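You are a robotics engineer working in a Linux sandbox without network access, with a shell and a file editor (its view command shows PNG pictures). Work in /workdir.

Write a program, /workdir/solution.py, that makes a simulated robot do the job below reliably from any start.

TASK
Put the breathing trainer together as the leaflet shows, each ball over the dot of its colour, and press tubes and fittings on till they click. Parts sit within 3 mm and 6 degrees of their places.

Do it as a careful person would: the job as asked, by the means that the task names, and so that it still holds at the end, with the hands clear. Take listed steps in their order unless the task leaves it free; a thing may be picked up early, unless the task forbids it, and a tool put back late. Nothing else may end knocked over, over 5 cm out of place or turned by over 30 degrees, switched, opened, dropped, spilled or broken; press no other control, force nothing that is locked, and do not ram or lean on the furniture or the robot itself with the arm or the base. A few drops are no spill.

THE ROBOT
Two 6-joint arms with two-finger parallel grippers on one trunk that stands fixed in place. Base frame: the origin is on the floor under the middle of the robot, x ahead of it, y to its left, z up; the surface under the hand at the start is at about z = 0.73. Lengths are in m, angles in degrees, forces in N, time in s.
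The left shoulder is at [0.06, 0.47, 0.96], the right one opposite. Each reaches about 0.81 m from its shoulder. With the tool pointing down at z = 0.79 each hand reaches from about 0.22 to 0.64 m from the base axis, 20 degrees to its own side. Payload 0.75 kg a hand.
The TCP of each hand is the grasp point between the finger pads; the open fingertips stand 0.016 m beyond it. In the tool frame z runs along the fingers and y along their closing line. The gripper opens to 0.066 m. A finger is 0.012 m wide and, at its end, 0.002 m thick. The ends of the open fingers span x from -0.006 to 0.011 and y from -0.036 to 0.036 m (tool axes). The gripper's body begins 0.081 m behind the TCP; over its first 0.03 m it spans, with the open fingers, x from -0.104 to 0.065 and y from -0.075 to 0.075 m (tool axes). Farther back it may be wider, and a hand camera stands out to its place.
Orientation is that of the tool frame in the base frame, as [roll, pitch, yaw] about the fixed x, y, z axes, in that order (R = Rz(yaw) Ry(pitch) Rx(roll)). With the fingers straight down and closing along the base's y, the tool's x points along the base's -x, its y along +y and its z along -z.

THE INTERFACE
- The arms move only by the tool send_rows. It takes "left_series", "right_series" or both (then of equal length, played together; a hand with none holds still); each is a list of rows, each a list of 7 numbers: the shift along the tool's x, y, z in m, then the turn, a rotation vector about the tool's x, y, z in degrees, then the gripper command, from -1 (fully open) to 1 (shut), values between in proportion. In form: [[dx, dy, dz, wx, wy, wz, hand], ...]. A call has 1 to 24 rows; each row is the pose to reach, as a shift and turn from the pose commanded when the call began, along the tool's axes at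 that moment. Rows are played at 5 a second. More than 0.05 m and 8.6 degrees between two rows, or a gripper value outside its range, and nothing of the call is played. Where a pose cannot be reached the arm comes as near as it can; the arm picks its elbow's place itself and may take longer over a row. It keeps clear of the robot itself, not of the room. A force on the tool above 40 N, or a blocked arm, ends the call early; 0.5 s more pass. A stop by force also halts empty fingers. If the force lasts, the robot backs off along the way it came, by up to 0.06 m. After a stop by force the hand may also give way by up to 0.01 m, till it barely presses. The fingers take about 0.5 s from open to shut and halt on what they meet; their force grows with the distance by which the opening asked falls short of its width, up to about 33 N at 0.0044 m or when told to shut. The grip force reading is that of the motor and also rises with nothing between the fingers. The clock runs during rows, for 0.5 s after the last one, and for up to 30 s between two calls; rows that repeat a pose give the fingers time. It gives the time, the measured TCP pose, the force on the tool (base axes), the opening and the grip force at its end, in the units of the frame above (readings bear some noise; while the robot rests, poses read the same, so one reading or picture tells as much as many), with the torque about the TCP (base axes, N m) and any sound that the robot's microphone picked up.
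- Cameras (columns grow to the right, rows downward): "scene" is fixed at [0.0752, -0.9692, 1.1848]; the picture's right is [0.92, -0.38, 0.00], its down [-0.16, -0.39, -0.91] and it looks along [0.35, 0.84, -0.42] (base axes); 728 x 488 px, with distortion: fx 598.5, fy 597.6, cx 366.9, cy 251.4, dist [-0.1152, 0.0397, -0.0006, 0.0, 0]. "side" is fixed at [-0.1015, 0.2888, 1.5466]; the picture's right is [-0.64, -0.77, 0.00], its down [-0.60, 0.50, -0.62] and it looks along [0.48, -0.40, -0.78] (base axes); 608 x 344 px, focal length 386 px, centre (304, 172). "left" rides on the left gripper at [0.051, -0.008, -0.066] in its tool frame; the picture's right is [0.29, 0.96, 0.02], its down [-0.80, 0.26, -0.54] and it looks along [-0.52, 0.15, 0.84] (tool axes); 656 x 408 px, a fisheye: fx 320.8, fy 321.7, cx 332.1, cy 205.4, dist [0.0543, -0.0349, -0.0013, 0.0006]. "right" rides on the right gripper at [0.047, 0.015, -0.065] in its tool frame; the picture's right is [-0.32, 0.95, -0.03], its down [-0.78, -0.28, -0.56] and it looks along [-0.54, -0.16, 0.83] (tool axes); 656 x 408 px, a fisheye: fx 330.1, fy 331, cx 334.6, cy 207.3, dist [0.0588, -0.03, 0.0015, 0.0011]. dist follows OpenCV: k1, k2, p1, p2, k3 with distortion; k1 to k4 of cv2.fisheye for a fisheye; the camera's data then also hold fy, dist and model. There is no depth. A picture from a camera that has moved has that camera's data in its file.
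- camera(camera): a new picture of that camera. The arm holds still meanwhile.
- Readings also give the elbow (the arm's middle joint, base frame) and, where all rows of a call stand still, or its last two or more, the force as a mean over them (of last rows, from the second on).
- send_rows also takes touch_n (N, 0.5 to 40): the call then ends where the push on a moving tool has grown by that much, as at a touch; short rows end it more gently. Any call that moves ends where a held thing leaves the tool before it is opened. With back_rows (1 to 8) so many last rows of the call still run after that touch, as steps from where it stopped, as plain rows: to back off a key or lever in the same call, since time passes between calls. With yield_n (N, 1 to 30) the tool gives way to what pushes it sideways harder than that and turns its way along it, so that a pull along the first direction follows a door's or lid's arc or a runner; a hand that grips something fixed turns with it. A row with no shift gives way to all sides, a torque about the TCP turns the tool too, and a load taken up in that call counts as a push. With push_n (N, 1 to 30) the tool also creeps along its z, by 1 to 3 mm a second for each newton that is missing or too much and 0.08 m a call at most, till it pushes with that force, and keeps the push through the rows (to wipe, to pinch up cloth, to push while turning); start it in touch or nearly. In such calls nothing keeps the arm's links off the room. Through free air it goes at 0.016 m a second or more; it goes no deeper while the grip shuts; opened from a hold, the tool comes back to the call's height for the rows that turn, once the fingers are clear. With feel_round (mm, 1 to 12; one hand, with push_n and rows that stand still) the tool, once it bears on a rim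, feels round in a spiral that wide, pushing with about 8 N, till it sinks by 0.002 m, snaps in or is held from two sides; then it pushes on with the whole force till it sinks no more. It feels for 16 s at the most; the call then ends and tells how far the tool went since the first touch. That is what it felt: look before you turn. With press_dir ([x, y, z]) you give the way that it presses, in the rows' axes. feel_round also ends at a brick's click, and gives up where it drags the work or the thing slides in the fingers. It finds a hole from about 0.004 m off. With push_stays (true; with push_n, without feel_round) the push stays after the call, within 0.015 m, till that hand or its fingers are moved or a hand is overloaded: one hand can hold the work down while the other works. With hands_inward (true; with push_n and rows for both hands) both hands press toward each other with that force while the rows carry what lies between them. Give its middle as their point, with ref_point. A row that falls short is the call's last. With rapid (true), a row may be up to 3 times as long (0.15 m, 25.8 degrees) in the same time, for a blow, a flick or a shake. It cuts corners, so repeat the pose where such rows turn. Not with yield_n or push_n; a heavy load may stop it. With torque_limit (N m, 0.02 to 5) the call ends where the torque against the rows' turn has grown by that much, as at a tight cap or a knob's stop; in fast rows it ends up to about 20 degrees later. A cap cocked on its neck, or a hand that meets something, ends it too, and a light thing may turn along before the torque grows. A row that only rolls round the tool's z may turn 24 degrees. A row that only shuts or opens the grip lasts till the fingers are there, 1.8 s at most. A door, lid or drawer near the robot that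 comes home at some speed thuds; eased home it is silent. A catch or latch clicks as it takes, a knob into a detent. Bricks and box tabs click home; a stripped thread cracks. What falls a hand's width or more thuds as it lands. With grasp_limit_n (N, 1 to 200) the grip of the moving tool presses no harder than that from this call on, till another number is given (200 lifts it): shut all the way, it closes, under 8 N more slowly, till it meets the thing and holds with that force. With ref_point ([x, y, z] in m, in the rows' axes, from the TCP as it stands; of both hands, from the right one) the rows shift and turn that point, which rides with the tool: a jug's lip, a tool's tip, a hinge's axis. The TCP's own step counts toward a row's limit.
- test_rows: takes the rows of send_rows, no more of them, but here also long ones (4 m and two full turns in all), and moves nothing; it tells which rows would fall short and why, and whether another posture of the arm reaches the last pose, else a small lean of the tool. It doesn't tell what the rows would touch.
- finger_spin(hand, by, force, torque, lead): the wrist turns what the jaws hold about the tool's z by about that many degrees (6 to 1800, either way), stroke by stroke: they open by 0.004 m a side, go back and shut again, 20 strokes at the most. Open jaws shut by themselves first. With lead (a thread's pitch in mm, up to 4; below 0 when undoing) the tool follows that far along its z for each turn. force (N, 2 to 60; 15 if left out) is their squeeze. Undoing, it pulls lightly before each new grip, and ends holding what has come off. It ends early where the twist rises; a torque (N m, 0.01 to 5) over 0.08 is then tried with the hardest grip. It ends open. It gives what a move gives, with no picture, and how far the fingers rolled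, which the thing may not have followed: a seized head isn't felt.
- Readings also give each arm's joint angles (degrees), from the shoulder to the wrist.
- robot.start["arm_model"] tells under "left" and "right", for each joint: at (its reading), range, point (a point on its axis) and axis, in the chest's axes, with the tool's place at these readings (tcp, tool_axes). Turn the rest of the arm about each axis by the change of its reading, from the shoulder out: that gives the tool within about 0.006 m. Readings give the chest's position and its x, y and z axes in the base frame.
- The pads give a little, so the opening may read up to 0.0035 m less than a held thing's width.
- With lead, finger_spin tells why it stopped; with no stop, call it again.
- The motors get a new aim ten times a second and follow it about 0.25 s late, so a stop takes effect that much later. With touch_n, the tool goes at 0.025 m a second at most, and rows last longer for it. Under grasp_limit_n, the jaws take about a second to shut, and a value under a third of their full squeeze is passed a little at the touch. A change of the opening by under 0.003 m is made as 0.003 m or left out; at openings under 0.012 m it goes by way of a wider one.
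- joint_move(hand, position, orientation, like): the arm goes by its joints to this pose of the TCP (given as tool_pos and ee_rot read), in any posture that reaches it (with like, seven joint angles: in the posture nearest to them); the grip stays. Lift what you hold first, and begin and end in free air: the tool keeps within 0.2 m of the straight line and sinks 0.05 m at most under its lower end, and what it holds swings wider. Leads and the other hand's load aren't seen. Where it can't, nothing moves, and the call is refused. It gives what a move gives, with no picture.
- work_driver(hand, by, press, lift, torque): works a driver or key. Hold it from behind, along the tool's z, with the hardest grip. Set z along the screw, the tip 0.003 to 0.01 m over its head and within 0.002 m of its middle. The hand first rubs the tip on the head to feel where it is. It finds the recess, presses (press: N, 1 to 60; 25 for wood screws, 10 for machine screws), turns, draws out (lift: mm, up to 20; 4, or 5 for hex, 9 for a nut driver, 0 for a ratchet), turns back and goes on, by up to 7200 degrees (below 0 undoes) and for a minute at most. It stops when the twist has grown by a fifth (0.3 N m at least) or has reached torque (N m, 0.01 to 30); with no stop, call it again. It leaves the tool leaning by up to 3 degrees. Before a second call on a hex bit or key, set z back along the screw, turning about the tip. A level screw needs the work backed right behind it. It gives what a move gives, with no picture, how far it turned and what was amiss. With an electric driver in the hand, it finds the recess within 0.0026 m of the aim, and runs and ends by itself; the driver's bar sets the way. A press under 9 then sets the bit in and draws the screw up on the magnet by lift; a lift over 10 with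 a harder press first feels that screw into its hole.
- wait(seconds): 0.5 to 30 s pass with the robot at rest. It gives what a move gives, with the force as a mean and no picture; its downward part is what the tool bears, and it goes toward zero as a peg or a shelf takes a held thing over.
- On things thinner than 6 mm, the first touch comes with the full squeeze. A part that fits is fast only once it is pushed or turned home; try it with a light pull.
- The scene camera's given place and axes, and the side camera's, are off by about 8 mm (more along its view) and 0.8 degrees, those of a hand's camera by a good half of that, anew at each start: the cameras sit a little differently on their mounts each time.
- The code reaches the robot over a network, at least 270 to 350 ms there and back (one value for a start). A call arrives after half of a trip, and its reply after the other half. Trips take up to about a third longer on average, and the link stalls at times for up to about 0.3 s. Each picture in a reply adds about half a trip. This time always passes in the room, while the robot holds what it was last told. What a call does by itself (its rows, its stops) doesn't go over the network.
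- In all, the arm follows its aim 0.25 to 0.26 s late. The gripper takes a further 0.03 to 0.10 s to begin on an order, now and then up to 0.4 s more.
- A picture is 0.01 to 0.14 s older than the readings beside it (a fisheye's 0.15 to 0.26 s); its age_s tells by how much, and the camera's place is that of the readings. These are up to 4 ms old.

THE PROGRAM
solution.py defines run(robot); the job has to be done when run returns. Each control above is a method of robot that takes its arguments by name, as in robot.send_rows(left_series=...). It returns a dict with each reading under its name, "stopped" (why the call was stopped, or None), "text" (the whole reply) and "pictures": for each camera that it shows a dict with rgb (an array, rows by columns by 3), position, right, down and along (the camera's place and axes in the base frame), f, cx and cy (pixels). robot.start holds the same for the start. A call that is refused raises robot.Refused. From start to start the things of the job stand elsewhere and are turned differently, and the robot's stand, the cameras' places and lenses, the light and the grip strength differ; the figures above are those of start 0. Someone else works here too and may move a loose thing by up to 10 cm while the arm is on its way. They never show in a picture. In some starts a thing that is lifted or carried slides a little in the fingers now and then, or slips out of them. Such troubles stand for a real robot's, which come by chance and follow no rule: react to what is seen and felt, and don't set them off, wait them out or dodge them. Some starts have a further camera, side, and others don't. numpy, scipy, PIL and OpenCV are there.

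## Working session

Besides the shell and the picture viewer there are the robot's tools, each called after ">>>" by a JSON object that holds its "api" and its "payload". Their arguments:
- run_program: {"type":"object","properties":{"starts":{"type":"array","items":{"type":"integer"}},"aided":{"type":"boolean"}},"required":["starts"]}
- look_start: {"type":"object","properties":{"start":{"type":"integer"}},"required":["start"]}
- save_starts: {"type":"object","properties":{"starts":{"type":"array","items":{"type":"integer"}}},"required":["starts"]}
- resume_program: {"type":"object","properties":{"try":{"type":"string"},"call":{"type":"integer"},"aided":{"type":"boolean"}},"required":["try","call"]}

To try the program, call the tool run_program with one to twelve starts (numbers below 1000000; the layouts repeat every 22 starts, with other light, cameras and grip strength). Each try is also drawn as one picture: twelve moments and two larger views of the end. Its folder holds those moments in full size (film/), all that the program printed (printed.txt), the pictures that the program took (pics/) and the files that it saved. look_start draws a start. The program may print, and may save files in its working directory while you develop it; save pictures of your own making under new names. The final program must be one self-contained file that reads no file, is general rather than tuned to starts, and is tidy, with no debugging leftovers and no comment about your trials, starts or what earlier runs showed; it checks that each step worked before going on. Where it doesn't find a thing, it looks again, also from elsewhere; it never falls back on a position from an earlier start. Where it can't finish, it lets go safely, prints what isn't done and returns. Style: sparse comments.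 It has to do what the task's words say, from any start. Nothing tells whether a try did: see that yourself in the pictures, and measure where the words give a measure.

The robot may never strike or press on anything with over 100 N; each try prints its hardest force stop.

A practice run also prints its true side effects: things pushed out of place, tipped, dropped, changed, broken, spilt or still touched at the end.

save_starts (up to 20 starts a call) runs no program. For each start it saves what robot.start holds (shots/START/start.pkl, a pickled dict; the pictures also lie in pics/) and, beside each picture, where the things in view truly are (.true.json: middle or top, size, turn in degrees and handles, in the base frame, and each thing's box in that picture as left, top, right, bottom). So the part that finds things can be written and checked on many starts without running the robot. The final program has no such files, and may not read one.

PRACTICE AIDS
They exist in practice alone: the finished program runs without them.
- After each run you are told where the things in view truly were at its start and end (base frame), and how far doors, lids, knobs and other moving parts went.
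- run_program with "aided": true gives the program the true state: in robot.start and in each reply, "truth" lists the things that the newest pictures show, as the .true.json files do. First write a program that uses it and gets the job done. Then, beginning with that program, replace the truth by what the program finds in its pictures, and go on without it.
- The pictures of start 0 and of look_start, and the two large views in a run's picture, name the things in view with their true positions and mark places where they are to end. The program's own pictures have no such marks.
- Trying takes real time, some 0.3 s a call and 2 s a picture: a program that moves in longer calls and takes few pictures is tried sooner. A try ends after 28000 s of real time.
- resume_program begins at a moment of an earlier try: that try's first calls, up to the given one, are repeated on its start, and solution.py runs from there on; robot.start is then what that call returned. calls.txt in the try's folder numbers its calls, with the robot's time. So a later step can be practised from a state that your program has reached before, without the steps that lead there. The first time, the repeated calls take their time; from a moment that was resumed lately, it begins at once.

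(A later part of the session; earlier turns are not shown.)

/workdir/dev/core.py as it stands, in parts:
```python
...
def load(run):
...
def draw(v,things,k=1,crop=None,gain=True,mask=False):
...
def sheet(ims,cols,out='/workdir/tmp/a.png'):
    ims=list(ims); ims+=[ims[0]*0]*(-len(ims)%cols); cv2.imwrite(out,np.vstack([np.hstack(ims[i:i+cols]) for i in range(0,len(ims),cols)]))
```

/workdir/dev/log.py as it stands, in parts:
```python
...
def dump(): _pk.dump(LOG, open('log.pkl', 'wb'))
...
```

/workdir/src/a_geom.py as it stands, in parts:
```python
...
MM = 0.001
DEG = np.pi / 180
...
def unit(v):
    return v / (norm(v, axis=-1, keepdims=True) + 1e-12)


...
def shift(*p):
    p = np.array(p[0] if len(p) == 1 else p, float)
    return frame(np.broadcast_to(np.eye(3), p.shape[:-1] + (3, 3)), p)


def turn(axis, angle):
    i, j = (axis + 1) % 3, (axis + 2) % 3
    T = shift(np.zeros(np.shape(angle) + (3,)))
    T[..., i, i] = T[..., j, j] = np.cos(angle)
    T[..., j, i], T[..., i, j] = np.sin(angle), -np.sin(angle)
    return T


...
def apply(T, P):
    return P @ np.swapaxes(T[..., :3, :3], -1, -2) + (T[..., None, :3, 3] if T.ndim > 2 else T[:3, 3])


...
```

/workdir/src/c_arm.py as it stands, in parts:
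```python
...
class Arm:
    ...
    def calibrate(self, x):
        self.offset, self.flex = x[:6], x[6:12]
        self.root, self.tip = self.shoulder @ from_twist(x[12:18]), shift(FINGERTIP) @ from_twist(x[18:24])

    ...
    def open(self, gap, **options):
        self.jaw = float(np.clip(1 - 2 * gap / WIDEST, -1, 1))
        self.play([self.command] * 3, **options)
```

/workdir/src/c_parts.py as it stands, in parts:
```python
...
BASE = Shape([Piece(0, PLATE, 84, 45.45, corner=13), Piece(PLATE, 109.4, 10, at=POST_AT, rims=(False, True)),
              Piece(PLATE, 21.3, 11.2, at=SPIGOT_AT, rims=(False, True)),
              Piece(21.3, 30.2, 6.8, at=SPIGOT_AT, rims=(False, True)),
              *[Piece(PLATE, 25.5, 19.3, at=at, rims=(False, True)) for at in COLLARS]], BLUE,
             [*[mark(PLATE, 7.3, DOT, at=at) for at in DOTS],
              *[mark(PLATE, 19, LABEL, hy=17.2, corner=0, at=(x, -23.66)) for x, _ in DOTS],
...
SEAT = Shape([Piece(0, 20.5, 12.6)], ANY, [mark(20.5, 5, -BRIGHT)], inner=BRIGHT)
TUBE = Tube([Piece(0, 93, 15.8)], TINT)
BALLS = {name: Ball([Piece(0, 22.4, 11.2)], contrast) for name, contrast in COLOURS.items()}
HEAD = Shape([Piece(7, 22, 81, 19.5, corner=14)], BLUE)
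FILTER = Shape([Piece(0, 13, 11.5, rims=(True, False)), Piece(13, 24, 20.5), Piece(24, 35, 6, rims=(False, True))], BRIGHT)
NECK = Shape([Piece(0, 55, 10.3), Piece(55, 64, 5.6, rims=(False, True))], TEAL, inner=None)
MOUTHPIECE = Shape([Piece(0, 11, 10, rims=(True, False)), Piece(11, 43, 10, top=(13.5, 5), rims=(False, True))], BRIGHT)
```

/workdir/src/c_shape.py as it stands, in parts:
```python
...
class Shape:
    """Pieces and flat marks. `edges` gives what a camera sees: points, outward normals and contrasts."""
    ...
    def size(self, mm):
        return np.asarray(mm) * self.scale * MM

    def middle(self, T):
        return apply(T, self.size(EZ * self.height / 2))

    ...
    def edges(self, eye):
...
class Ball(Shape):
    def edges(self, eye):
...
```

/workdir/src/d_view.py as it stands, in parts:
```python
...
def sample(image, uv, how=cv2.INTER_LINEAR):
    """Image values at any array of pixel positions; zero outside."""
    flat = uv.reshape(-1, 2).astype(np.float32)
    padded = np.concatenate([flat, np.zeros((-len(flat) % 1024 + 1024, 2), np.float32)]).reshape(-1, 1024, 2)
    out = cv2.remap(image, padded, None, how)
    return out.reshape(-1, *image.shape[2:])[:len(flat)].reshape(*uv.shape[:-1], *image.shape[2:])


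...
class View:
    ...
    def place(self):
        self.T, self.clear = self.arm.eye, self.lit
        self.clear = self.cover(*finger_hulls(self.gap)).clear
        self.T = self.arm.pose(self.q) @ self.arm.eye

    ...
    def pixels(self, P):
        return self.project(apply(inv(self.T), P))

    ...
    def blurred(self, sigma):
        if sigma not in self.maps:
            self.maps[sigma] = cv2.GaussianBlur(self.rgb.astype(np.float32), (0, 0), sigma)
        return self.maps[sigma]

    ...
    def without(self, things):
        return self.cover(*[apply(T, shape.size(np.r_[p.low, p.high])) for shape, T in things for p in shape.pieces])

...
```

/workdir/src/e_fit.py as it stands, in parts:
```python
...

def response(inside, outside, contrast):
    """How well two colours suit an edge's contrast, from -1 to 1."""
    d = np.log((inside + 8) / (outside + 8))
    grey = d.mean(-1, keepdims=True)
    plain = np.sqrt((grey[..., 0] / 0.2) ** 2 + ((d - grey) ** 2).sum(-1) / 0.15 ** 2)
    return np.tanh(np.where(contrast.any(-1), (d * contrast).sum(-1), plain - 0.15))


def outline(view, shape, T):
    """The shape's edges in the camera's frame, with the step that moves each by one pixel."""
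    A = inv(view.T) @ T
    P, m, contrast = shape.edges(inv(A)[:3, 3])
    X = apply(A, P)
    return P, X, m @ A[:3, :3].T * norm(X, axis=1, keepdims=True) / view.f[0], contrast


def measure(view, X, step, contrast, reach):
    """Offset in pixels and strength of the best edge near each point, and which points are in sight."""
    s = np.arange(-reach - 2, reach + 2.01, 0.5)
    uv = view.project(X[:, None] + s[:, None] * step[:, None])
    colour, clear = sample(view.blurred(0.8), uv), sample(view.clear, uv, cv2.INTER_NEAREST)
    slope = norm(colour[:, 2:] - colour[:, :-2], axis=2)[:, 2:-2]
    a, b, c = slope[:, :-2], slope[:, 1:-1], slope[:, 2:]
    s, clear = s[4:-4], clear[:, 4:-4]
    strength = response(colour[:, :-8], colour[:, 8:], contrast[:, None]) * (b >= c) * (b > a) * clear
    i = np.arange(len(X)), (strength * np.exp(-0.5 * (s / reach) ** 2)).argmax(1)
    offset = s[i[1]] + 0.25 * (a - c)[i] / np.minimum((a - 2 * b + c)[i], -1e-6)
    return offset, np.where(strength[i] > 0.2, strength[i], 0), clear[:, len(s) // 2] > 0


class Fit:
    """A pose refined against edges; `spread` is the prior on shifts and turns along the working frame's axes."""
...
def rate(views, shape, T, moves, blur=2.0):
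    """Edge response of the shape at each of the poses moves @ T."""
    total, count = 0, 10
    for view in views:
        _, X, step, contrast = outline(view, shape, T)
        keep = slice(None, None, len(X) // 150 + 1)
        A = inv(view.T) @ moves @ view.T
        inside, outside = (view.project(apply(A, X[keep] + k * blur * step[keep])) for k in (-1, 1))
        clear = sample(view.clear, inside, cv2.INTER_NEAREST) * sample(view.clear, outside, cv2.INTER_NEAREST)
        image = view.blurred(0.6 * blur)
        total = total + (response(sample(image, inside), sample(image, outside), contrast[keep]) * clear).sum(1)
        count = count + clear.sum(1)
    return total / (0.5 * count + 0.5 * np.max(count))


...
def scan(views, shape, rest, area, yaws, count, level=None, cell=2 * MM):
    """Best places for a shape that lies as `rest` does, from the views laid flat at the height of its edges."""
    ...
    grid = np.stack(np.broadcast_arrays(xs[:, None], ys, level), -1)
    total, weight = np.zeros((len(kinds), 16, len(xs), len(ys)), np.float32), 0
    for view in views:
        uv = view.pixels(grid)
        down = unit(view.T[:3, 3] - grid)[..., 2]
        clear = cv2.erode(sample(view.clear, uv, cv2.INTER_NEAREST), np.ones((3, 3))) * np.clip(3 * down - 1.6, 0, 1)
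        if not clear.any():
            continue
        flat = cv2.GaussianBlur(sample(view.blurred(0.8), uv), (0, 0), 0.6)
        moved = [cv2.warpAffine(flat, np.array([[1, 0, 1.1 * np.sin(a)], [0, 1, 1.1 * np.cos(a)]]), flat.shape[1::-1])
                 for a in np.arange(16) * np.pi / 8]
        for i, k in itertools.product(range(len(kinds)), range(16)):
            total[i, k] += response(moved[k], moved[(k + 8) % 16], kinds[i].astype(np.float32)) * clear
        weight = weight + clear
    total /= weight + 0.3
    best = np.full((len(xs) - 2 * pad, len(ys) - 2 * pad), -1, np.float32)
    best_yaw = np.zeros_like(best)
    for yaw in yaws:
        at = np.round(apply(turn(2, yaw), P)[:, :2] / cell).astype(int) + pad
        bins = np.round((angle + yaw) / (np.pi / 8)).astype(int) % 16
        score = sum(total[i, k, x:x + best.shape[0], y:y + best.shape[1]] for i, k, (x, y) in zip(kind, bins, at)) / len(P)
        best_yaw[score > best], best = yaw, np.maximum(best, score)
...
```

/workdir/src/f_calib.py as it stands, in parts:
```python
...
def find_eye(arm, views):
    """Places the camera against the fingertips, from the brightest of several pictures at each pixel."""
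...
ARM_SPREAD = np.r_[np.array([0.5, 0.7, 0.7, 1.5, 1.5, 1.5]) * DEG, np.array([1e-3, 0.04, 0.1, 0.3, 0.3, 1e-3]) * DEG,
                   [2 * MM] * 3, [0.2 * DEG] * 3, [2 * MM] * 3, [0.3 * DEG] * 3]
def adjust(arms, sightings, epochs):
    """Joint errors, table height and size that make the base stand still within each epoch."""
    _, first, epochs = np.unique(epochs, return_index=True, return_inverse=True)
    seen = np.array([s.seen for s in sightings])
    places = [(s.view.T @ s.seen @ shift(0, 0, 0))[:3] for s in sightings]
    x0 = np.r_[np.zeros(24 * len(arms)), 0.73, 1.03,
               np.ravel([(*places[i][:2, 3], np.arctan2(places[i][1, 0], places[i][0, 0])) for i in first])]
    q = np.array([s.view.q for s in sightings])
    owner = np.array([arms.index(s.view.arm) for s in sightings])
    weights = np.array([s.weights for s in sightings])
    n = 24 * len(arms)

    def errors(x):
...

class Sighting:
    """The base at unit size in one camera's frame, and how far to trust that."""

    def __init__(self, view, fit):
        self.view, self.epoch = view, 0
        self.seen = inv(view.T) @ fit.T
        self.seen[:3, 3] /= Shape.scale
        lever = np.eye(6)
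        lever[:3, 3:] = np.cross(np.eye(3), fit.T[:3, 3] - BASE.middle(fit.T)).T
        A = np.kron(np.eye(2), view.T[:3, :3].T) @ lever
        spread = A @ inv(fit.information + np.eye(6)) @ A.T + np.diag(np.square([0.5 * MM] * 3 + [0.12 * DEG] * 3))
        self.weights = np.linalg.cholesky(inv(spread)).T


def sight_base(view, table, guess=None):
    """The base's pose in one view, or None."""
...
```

```bash
cd /workdir/src && python - <<'E'
s=open('e_fit.py').read()
old=s[s.index("def response("):s.index("def outline(")]
new='''def response(d, contrast):
    """How well a step in log colour suits an edge's contrast, from -1 to 1."""
    if contrast.ndim == 1 and contrast.any():
        return np.tanh(d @ contrast.astype(d.dtype))
    plain = np.sqrt(np.square(d @ OPPONENTS) @ np.ones(3, d.dtype)) - 0.15
    return np.tanh(plain if contrast.ndim == 1 else np.where(contrast.any(-1), (d * contrast).sum(-1), plain))


'''
s=s.replace(old,"OPPONENTS = np.array([[1.7, 1.7, 1.7], [4.7, -4.7, 0], [2.7, 2.7, -5.4]], np.float32).T\n\n\n"+new)
s=s.replace("response(colour[:, :-8], colour[:, 8:], contrast[:, None])","response(np.log((colour[:, :-8] + 8) / (colour[:, 8:] + 8)), contrast[:, None])")
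s=s.replace("""        image = view.blurred(0.6 * blur)
        total = total + (response(sample(image, inside), sample(image, outside), contrast[keep]) * clear).sum(1)
""","""        image = np.log(view.blurred(0.6 * blur) + 8)
        total = total + (response(sample(image, inside) - sample(image, outside), contrast[keep]) * clear).sum(1)
""")
old=s[s.index("        flat = cv2.GaussianBlur"):s.index("        weight = weight + clear")]
new='''        flat = cv2.GaussianBlur(np.log(sample(view.blurred(0.8), uv) + 8), (0, 0), 0.6)
        dx, dy = np.gradient(-2.4 * flat, axis=(0, 1))
        for k in range(8):
            d = dx * float(np.cos(k * np.pi / 8)) + dy * float(np.sin(k * np.pi / 8))
            for i, contrast in enumerate(kinds):
                r = response(d, contrast) * clear.astype(np.float32)
                total[i, k] += r
                total[i, k + 8] += -r if contrast.any() else r
'''
s=s.replace(old,new)
open('e_fit.py','w').write(s)
s=open('f_calib.py').read()
s=s.replace("(s.view.T @ s.seen @ shift(0, 0, 0))[:3]","s.view.T @ s.seen")
s=s.replace('''class Sighting:''','''def calibrate(arms, sightings):
    """Calibrates the arms, allowing for the base having been pushed between two pictures; gives the table's height."""
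    epochs = np.array([s.epoch for s in sightings])
    best = adjust(arms, sightings, epochs)
    if (best[2] > 6).sum() > 1 or best[2][-1] > 6:
        jumps = norm(np.diff([(s.view.T @ s.seen)[:2, 3] for s in sightings], axis=0), axis=1) * (np.diff(epochs) == 0)
        for k in np.argsort(-jumps)[:4]:
            split = epochs + (np.arange(len(epochs)) > k)
            trial = adjust(arms, sightings, split)
            if trial[0] + 30 < best[0]:
                best = (trial[0] + 30, *trial[1:])
                for s, epoch in zip(sightings, split):
                    s.epoch = epoch
    x = best[1]
    for k, arm in enumerate(arms):
        arm.calibrate(x[24 * k:24 * k + 24] * ARM_SPREAD)
    table, Shape.scale = x[24 * len(arms):][:2]
    return table, shift(*x[-3:-1], table) @ turn(2, x[-1])


class Sighting:''')
open('f_calib.py','w').write(s)
E
cat > g_find.py <<'E'

# ---------------------------------------------------------------- finding the loose parts

BOARD = 5.5 * MM
LEFT_AREA, RIGHT_AREA = ((0.19, 0.72), (-0.22, 0.46)), ((0.19, 0.66), (-0.6, 0.0))
RESTING = [15 * MM, 15 * MM, 2.5 * MM, 6 * DEG, 6 * DEG, 15 * DEG]


def standing(shape, z):
    return shift(0, 0, z - shape.size(shape.corners[:, 2].min() if shape is not HEAD else 0))


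def lying(shape, z):
    """On its side along x, with its own y axis upright."""
    T = turn(1, (97 if shape is MOUTHPIECE else 90) * DEG) @ turn(2, np.pi / 2)
    return shift(0, 0, z - apply(T, shape.size(shape.corners))[:, 2].min()) @ shift(-shape.middle(T) * [1, 1, 0]) @ T


def rests(shape, z):
    """Ways in which the shape may rest: pose, yaws worth trying, and the height of its clearest edges."""
    one, half, full = [0.0], np.arange(0, 180, 7.5) * DEG, np.arange(0, 360, 10) * DEG
    up, top = standing(shape, z), z + shape.size(shape.height)
    if shape is TUBE:
        return [(lying(shape, z), half, None), (up, one, top), (up, one, z + 2 * MM)]
    if shape in (NECK, MOUTHPIECE):
        return [(lying(shape, z), full, None)]
    return [(up, half if shape is HEAD else one, top if shape is SEAT else None)]


def best_views(views, shape, T, count=4):
    def merit(view):
        eye = view.T[:3, 3] - shape.middle(T)
        shown = sample(view.clear, view.pixels(apply(T, shape.size(shape.corners[::3]))), cv2.INTER_NEAREST).mean()
        return shown ** 2 * unit(eye)[2] / norm(eye)
    ranked = sorted(((merit(v), k) for k, v in enumerate(views)), reverse=True)
    return [views[k] for m, k in ranked[:count] if m > 0.25 * ranked[0][0]]


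def candidates(views, shape, table, area, count):
    """Fits of the shape within the area, the best first."""
    fits = []
    for rest, yaws, level in rests(shape, table + BOARD / 2):
        for T in scan(views, shape, rest, area, yaws, count, level):
            near = best_views(views, shape, T)
            if near:
                fits.append(Fit(near, shape, T, RESTING, (5, 4, 3, 2, 2)))
    return sorted(fits, key=lambda f: -f.score)

E
echo "a_geom.py b_kin.py c_arm.py c_shape.py c_parts.py d_view.py e_fit.py f_calib.py g_find.py" > order.txt
cd ../dev && cat >> core.py <<'E'
def prepared(run,n=99):
    arms,views,L=load(run); A=list(arms.values()); f='/workdir/runs/%s/cal.pkl'%run
    if os.path.exists(f):
        st,table,B,Shape.scale=pickle.load(open(f,'rb'))
        for a,d in zip(A,st): a.__dict__.update(d)
    else:
        Shape.scale=1.03
        for a in A: find_eye(a,[v for v in views if v.arm is a and v.gap>.064][:6])
        for v in views: v.place()
        S=[]
        for v in views[:n]:
            q=sight_base(v,.73)
            if q: S.append(Sighting(v,q))
        table,B=calibrate(A,S); print(run,[int(s.epoch) for s in S],B[:3,3],Shape.scale)
        pickle.dump(([{k:a.__dict__[k] for k in('eye','offset','flex','root','tip')} for a in A],table,B,Shape.scale),open(f,'wb'))
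    for v in views: v.place()
    return arms,views,L,table,B
KINDS={'ball seat':SEAT,'clear tube':TUBE,'red ball':BALLS['red'],'yellow ball':BALLS['yellow'],'green ball':BALLS['green'],'trainer head':HEAD,'round filter':FILTER,'ribbed neck':NECK,'flat mouthpiece':MOUTHPIECE}
def truths(L,name):
    out=[]
    for e in L:
        for t in e.get('r',{}).get('truth') or []:
            if t['name']==name and not any(norm(np.subtract(t['centre'],o['centre']))<.004 for o in out): out.append(t)
    return out
E
cat > t2.py <<'E'
from core import *
from multiprocessing import Pool
cv2.setNumThreads(1)
names=sys.argv[1:] or list(KINDS)
def one(run):
    arms,views,L,table,B=prepared(run); out={}
    views=[v.without([(BASE,B)]) for v in views]
    for n in KINDS:
        if not any(k in n for k in names): continue
        sh=KINDS[n]; left=list(KINDS).index(n)<5; t0=time.time(); tr=truths(L,n)
        vs=[v for v in views if (v.arm.side=='left')==left]
        fits=candidates(vs,sh,table,LEFT_AREA if left else RIGHT_AREA,3*len(tr)+2); good=[];bad=[];ims=[]
        for t in tr:
            m=[f for f in fits if norm(sh.middle(f.T)-t['centre'])<.014]
            good.append((m[0].score,(sh.middle(m[0].T)-t['centre'])*1000) if m else (0,np.zeros(3)))
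            if m: ims.append(draw(best_views(vs,sh,m[0].T)[0],[(sh,m[0].T)],2,400 if sh is HEAD else 220))
        bad=[f for f in fits if all(norm(sh.middle(f.T)-t['centre'])>.03 for t in tr)]
        out[n]=(good,bad[0].score if bad else 0,time.time()-t0,ims,[draw(best_views(vs,sh,f.T)[0],[(sh,f.T)],2,400 if sh is HEAD else 220) for f in bad[:1]])
    return out
runs=[os.path.basename(os.path.dirname(p)) for p in sorted(glob.glob('../runs/009_*/log.pkl'))]
R=Pool(2).map(one,runs)
for n in R[0]:
    print(n,'t %.1f'%np.mean([r[n][2] for r in R]),'mean err',np.mean([e for r in R for s,e in r[n][0] if s],0),np.std([e for r in R for s,e in r[n][0] if s],0))
    print('   '+' | '.join(' '.join('%d'%(100*s) for s,e in r[n][0])+' >%d'%(100*r[n][1]) for r in R))
pickle.dump(R,open('../tmp/R.pkl','wb'))
E
time OMP_NUM_THREADS=1 OPENBLAS_NUM_THREADS=1 python t2.py
```

```text
009_start112 [0, 0, 0, 0, 0, 0, 0, 0, 0, 0, 0, 0, 0, 0, 0, 0] [ 0.47 -0.06  0.74] 1.0222650634317005
009_start113 [0, 0, 0, 0, 0, 0, 0, 0, 0, 0, 0, 0, 0, 0, 0, 0] [ 0.42 -0.07  0.73] 0.9904054986041797
009_start114 [0, 0, 0, 0, 0, 0, 0, 0, 0, 0, 0, 0, 0] [ 0.43 -0.07  0.74] 1.0394470766093813
009_start115 [0, 0, 0, 0, 0, 0, 1, 1, 1, 1, 1, 1, 1, 1] [ 0.33 -0.08  0.74] 1.0333308984094132
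009_start120 [0, 0, 0, 0, 0, 0, 0, 0, 0, 0, 0, 0, 0, 0, 0] [ 0.5  -0.01  0.73] 1.0454313607682237
009_start110 [0, 0, 0, 0, 0, 0, 1, 1, 1, 1, 1, 1, 1, 1, 1] [ 0.38 -0.27  0.73] 0.9921867728059807
009_start111 [0, 0, 0, 0, 0, 0, 0, 0, 0, 0, 0, 0, 0] [ 0.42 -0.03  0.73] 1.0129392178361307
009_start116 [0, 0, 0, 0, 0, 0, 0, 0, 0, 0, 0, 0, 0, 0, 0, 0] [ 0.48 -0.07  0.73] 0.9970291189844329
009_start117 [0, 0, 0, 0, 0, 0, 0, 0, 0, 0, 0, 0, 0] [ 0.38 -0.2   0.73] 1.0718669898051982
009_start118 [0, 0, 0, 0, 0, 0, 0, 0, 0, 0, 0, 0, 0, 0, 0] [ 0.37 -0.13  0.73] 1.0053594817737983
009_start119 [0, 0, 0, 0, 0, 0, 0, 0, 0, 0, 0, 0] [ 0.4  -0.03  0.74] 1.0461912262099322
ball seat t 0.4 mean err [-0.16  0.17  0.01] [3.09 2.71 1.12]
   60 72 78 >42 | 63 60 62 >40 | 74 66 70 >39 | 65 64 73 >34 | 64 72 64 >40 | 73 57 61 >36 | 69 75 59 >35 | 68 67 62 >34 | 66 62 62 >33 | 60 70 64 >38 | 59 64 57 >36
clear tube t 1.2 mean err [-1.49 -0.17  0.39] [2.36 3.67 1.1 ]
   0 30 33 >28 | 0 28 33 >27 | 0 0 0 >24 | 0 11 44 >26 | 0 0 28 >29 | 46 31 44 >28 | 54 0 55 >24 | 35 25 20 >26 | 40 27 13 >21 | 32 0 0 >23 | 33 34 24 >18
red ball t 0.2 mean err [-0.26  0.07 -0.22] [3.02 2.54 1.53]
   69 >62 | 72 >46 | 72 >62 | 79 >48 | 69 >48 | 63 >41 | 70 >46 | 72 >45 | 65 >63 | 67 >35 | 64 >39
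yellow ball t 0.2 mean err [-0.13  0.29  0.04] [2.88 2.4  1.15]
   76 >52 | 77 >58 | 81 >63 | 73 >33 | 80 >58 | 69 >39 | 77 >56 | 71 >42 | 77 >46 | 68 >37 | 67 >32
green ball t 0.2 mean err [-0.26 -0.47 -0.05] [3.54 2.48 1.44]
   66 >75 | 69 >79 | 63 >81 | 64 >73 | 78 >81 | 62 >70 | 65 >79 | 80 >72 | 58 >75 | 73 >71 | 77 >69
trainer head t 0.3 mean err [-0.73 -0.35 -1.02] [3.29 3.13 2.04]
   72 >44 | 66 >26 | 56 >30 | 79 >40 | 61 >37 | 69 >42 | 67 >32 | 75 >27 | 74 >28 | 67 >41 | 72 >33
round filter t 0.3 mean err [-0.52  0.07 -2.64] [3.3  2.5  1.67]
   68 >32 | 66 >28 | 68 >25 | 64 >34 | 56 >25 | 56 >31 | 64 >32 | 69 >25 | 66 >30 | 59 >30 | 65 >29
ribbed neck t 0.3 mean err [-0.45  0.45 -0.54] [3.39 2.58 1.66]
   66 >32 | 80 >36 | 72 >34 | 74 >38 | 64 >35 | 67 >32 | 72 >35 | 70 >50 | 73 >29 | 65 >42 | 63 >35
flat mouthpiece t 0.3 mean err [-0.65 -0.12 -0.36] [3.28 2.61 2.09]
   37 >29 | 75 >30 | 71 >35 | 69 >30 | 65 >26 | 71 >30 | 34 >39 | 71 >36 | 72 >36 | 55 >36 | 74 >31
real	0m52.033s
user	1m30.750s
sys	0m1.029s
```

```bash
cd /workdir/dev && cat > t3.py <<'E'
from core import *
ims=[]
for run in('009_start112','009_start113','009_start114','009_start116','009_start119'):
    arms,views,L,table,B=prepared(run); vs=[v for v in views if v.arm.side=='left']
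    for t in truths(L,'clear tube'):
        T=shift(np.array(t['centre'])-[0,0,.046]); v=best_views(vs,TUBE,T)[0]; c=v.pixels(np.array(t['centre']))
        im=v.rgb[...,::-1].astype('f'); im=np.clip(im*230/np.percentile(im,98),0,255).astype('u1'); a=cv2.getRectSubPix(im,(160,160),tuple(map(float,c)))
        Lg=np.log(v.blurred(1.0)+8); f=(Lg@TINT*.06).astype('f'); b=cv2.getRectSubPix(f,(160,160),tuple(map(float,c))); b=np.clip(128+(b-np.median(b))*600,0,255).astype('u1')
        ims.append(cv2.resize(np.hstack([a,cv2.cvtColor(b,cv2.COLOR_GRAY2BGR)]),None,fx=2,fy=2,interpolation=cv2.INTER_CUBIC))
sheet(ims[:12],3)
E
python t3.py
```

```text
(no output)
```

View /workdir/tmp/a.png

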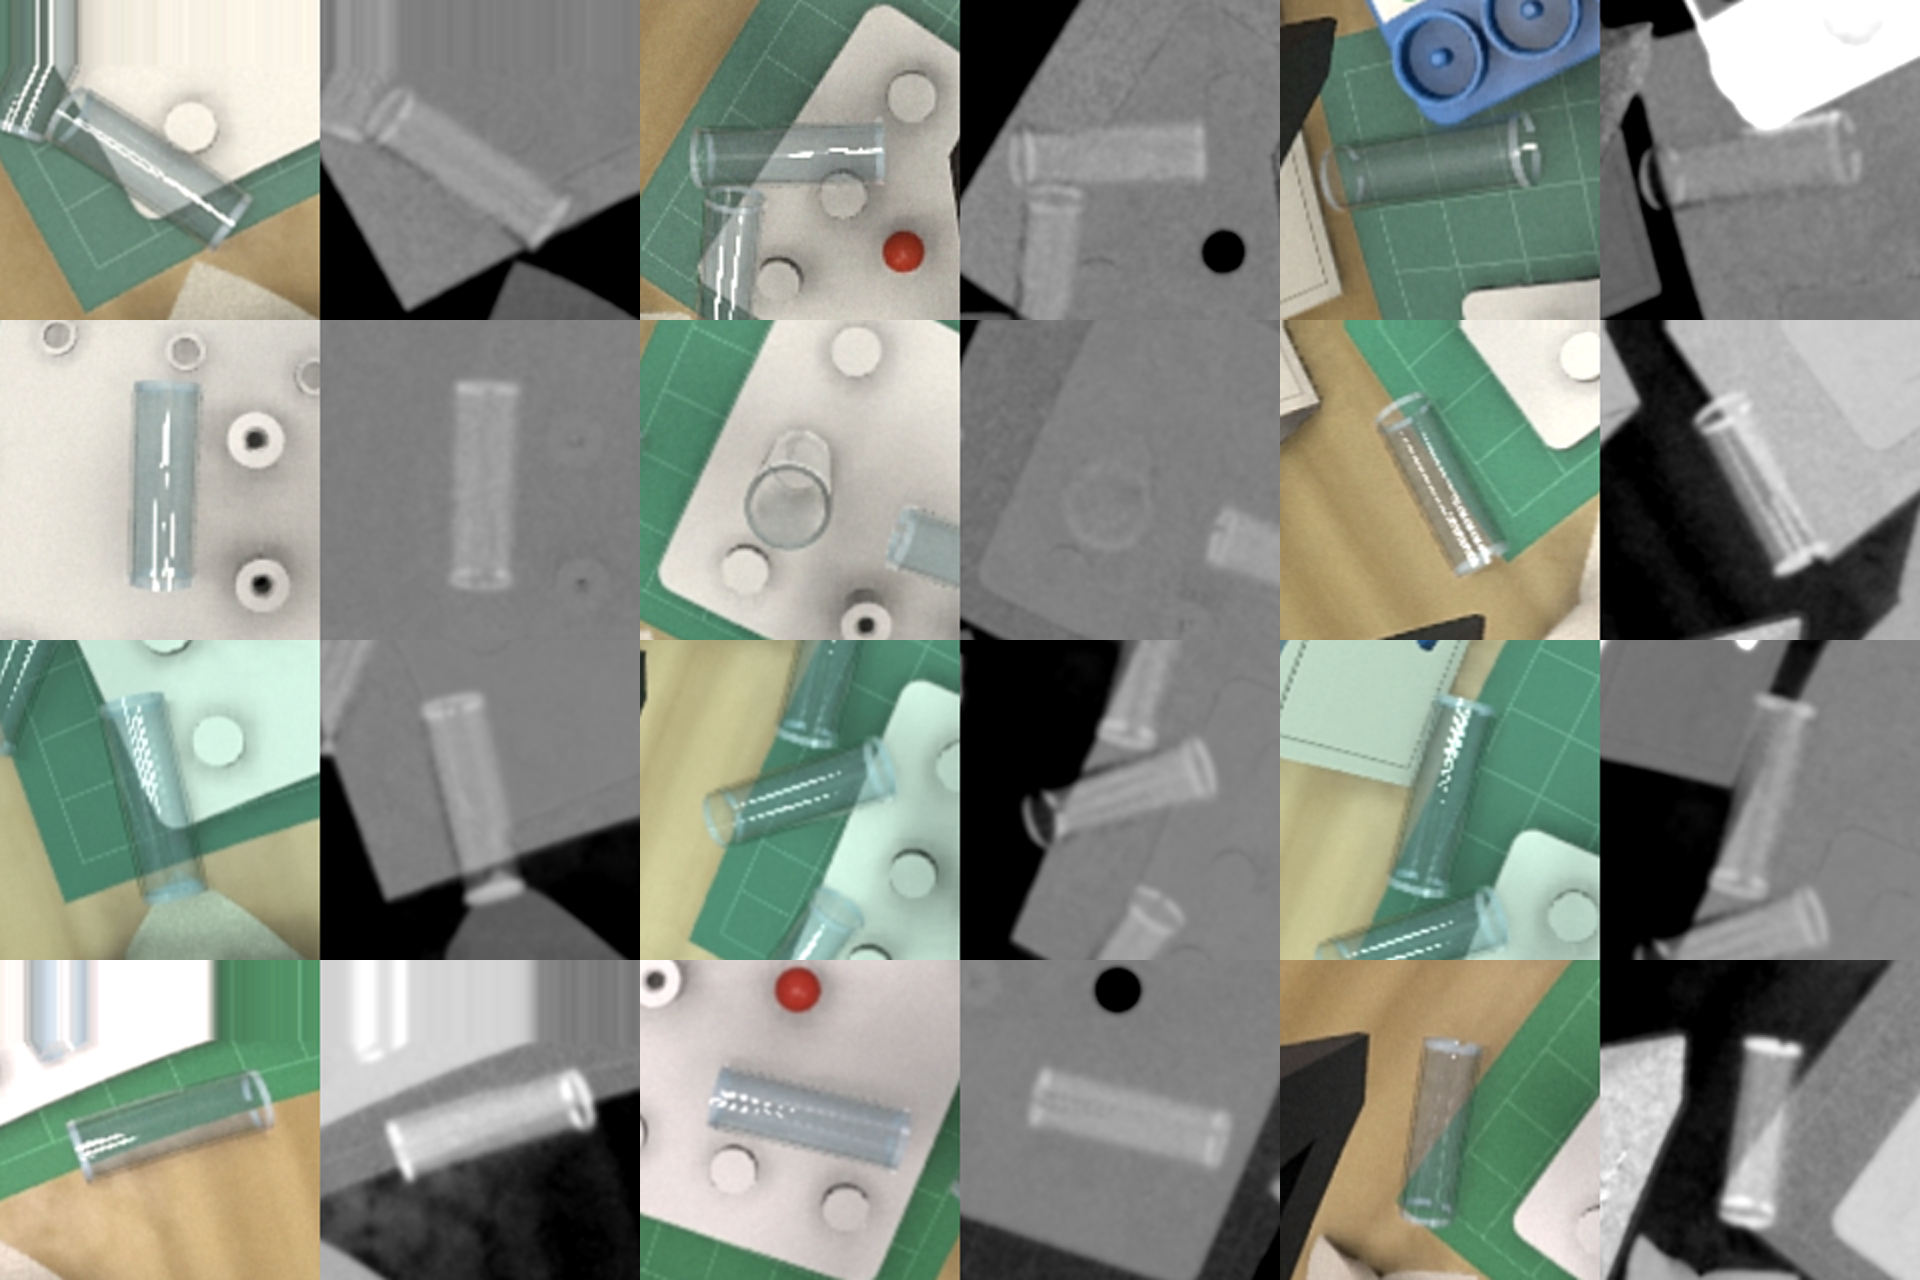

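```bash
cd /workdir && ls -la . src dev && wc -l src/*.py
```

```text
.:
total 60
drwxr-xr-x 10 agent agent  4096 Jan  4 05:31 .
drwxr-xr-x 22 root  root   4096 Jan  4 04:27 ..
drwxr-xr-x  2 agent agent  4096 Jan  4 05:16 __pycache__
drwxr-xr-x  2 agent agent  4096 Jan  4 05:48 dev
drwxr-xr-x  2 agent agent  4096 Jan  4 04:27 pics
drwxr-xr-x 20 agent agent  4096 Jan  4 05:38 runs
drwxr-xr-x 28 agent agent  4096 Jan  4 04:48 shots
-rw-r--r--  1 agent agent 14808 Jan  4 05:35 solution.py
drwxr-xr-x  2 agent agent  4096 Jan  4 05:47 src
drwxr-xr-x  3 agent agent  4096 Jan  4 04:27 start0
drwxr-xr-x  2 agent agent  4096 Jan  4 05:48 tmp

dev:
total 196
drwxr-xr-x  2 agent agent  4096 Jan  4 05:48 .
drwxr-xr-x 10 agent agent  4096 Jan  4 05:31 ..
-rw-r--r--  1 agent agent  2325 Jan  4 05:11 b1.py
-rw-r--r--  1 agent agent  7369 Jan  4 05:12 b2.py
-rw-r--r--  1 agent agent   731 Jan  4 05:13 base_m.pkl
-rw-r--r--  1 agent agent  3140 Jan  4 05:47 core.py
-rw-r--r--  1 agent agent 75226 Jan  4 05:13 e1.pkl
-rw-r--r--  1 agent agent   732 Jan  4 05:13 e1.py
-rw-r--r--  1 agent agent   423 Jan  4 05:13 e2.py
-rw-r--r--  1 agent agent  1768 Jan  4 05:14 e3.py
-rw-r--r--  1 agent agent  4205 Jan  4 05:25 f1.py
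-rw-r--r--  1 agent agent   647 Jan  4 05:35 fake.py
-rw-r--r--  1 agent agent  4695 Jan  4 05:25 fing.pkl
-rw-r--r--  1 agent agent  1334 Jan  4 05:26 g1.py
-rw-r--r--  1 agent agent  2534 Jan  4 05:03 h.py
-rw-r--r--  1 agent agent  1268 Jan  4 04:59 kin0.py
-rw-r--r--  1 agent agent  1567 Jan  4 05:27 lay.py
-rw-r--r--  1 agent agent   860 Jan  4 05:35 log.py
-rw-r--r--  1 agent agent  1322 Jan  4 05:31 p1.py
-rw-r--r--  1 agent agent   922 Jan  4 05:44 t1.py
-rw-r--r--  1 agent agent  1539 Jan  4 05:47 t2.py
-rw-r--r--  1 agent agent   822 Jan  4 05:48 t3.py
-rw-r--r--  1 agent agent  1540 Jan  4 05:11 v0.py
-rw-r--r--  1 agent agent  3432 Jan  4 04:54 x0.py
-rw-r--r--  1 agent agent  1749 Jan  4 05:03 x1.py
-rw-r--r--  1 agent agent  1346 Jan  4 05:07 x2.py
-rw-r--r--  1 agent agent  2011 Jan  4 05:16 x3.py
-rw-r--r--  1 agent agent  2493 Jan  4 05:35 xs.py

src:
total 64
drwxr-xr-x  2 agent agent 4096 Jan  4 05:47 .
drwxr-xr-x 10 agent agent 4096 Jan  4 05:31 ..
-rw-r--r--  1 agent agent 1931 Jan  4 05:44 a_geom.py
-rw-r--r--  1 agent agent 2138 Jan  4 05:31 b_kin.py
-rw-r--r--  1 agent agent 5411 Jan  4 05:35 c_arm.py
-rw-r--r--  1 agent agent 1463 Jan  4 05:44 c_parts.py
-rw-r--r--  1 agent agent 7065 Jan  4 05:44 c_shape.py
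-rw-r--r--  1 agent agent 3908 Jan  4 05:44 d_view.py
-rw-r--r--  1 agent agent 6852 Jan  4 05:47 e_fit.py
-rw-r--r--  1 agent agent 5541 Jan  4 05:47 f_calib.py
-rw-r--r--  1 agent agent 2100 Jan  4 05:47 g_find.py
-rw-r--r--  1 agent agent   90 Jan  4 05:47 order.txt
   76 src/a_geom.py
   49 src/b_kin.py
  115 src/c_arm.py
   24 src/c_parts.py
  153 src/c_shape.py
   92 src/d_view.py
  125 src/e_fit.py
  116 src/f_calib.py
   48 src/g_find.py
  798 total
```

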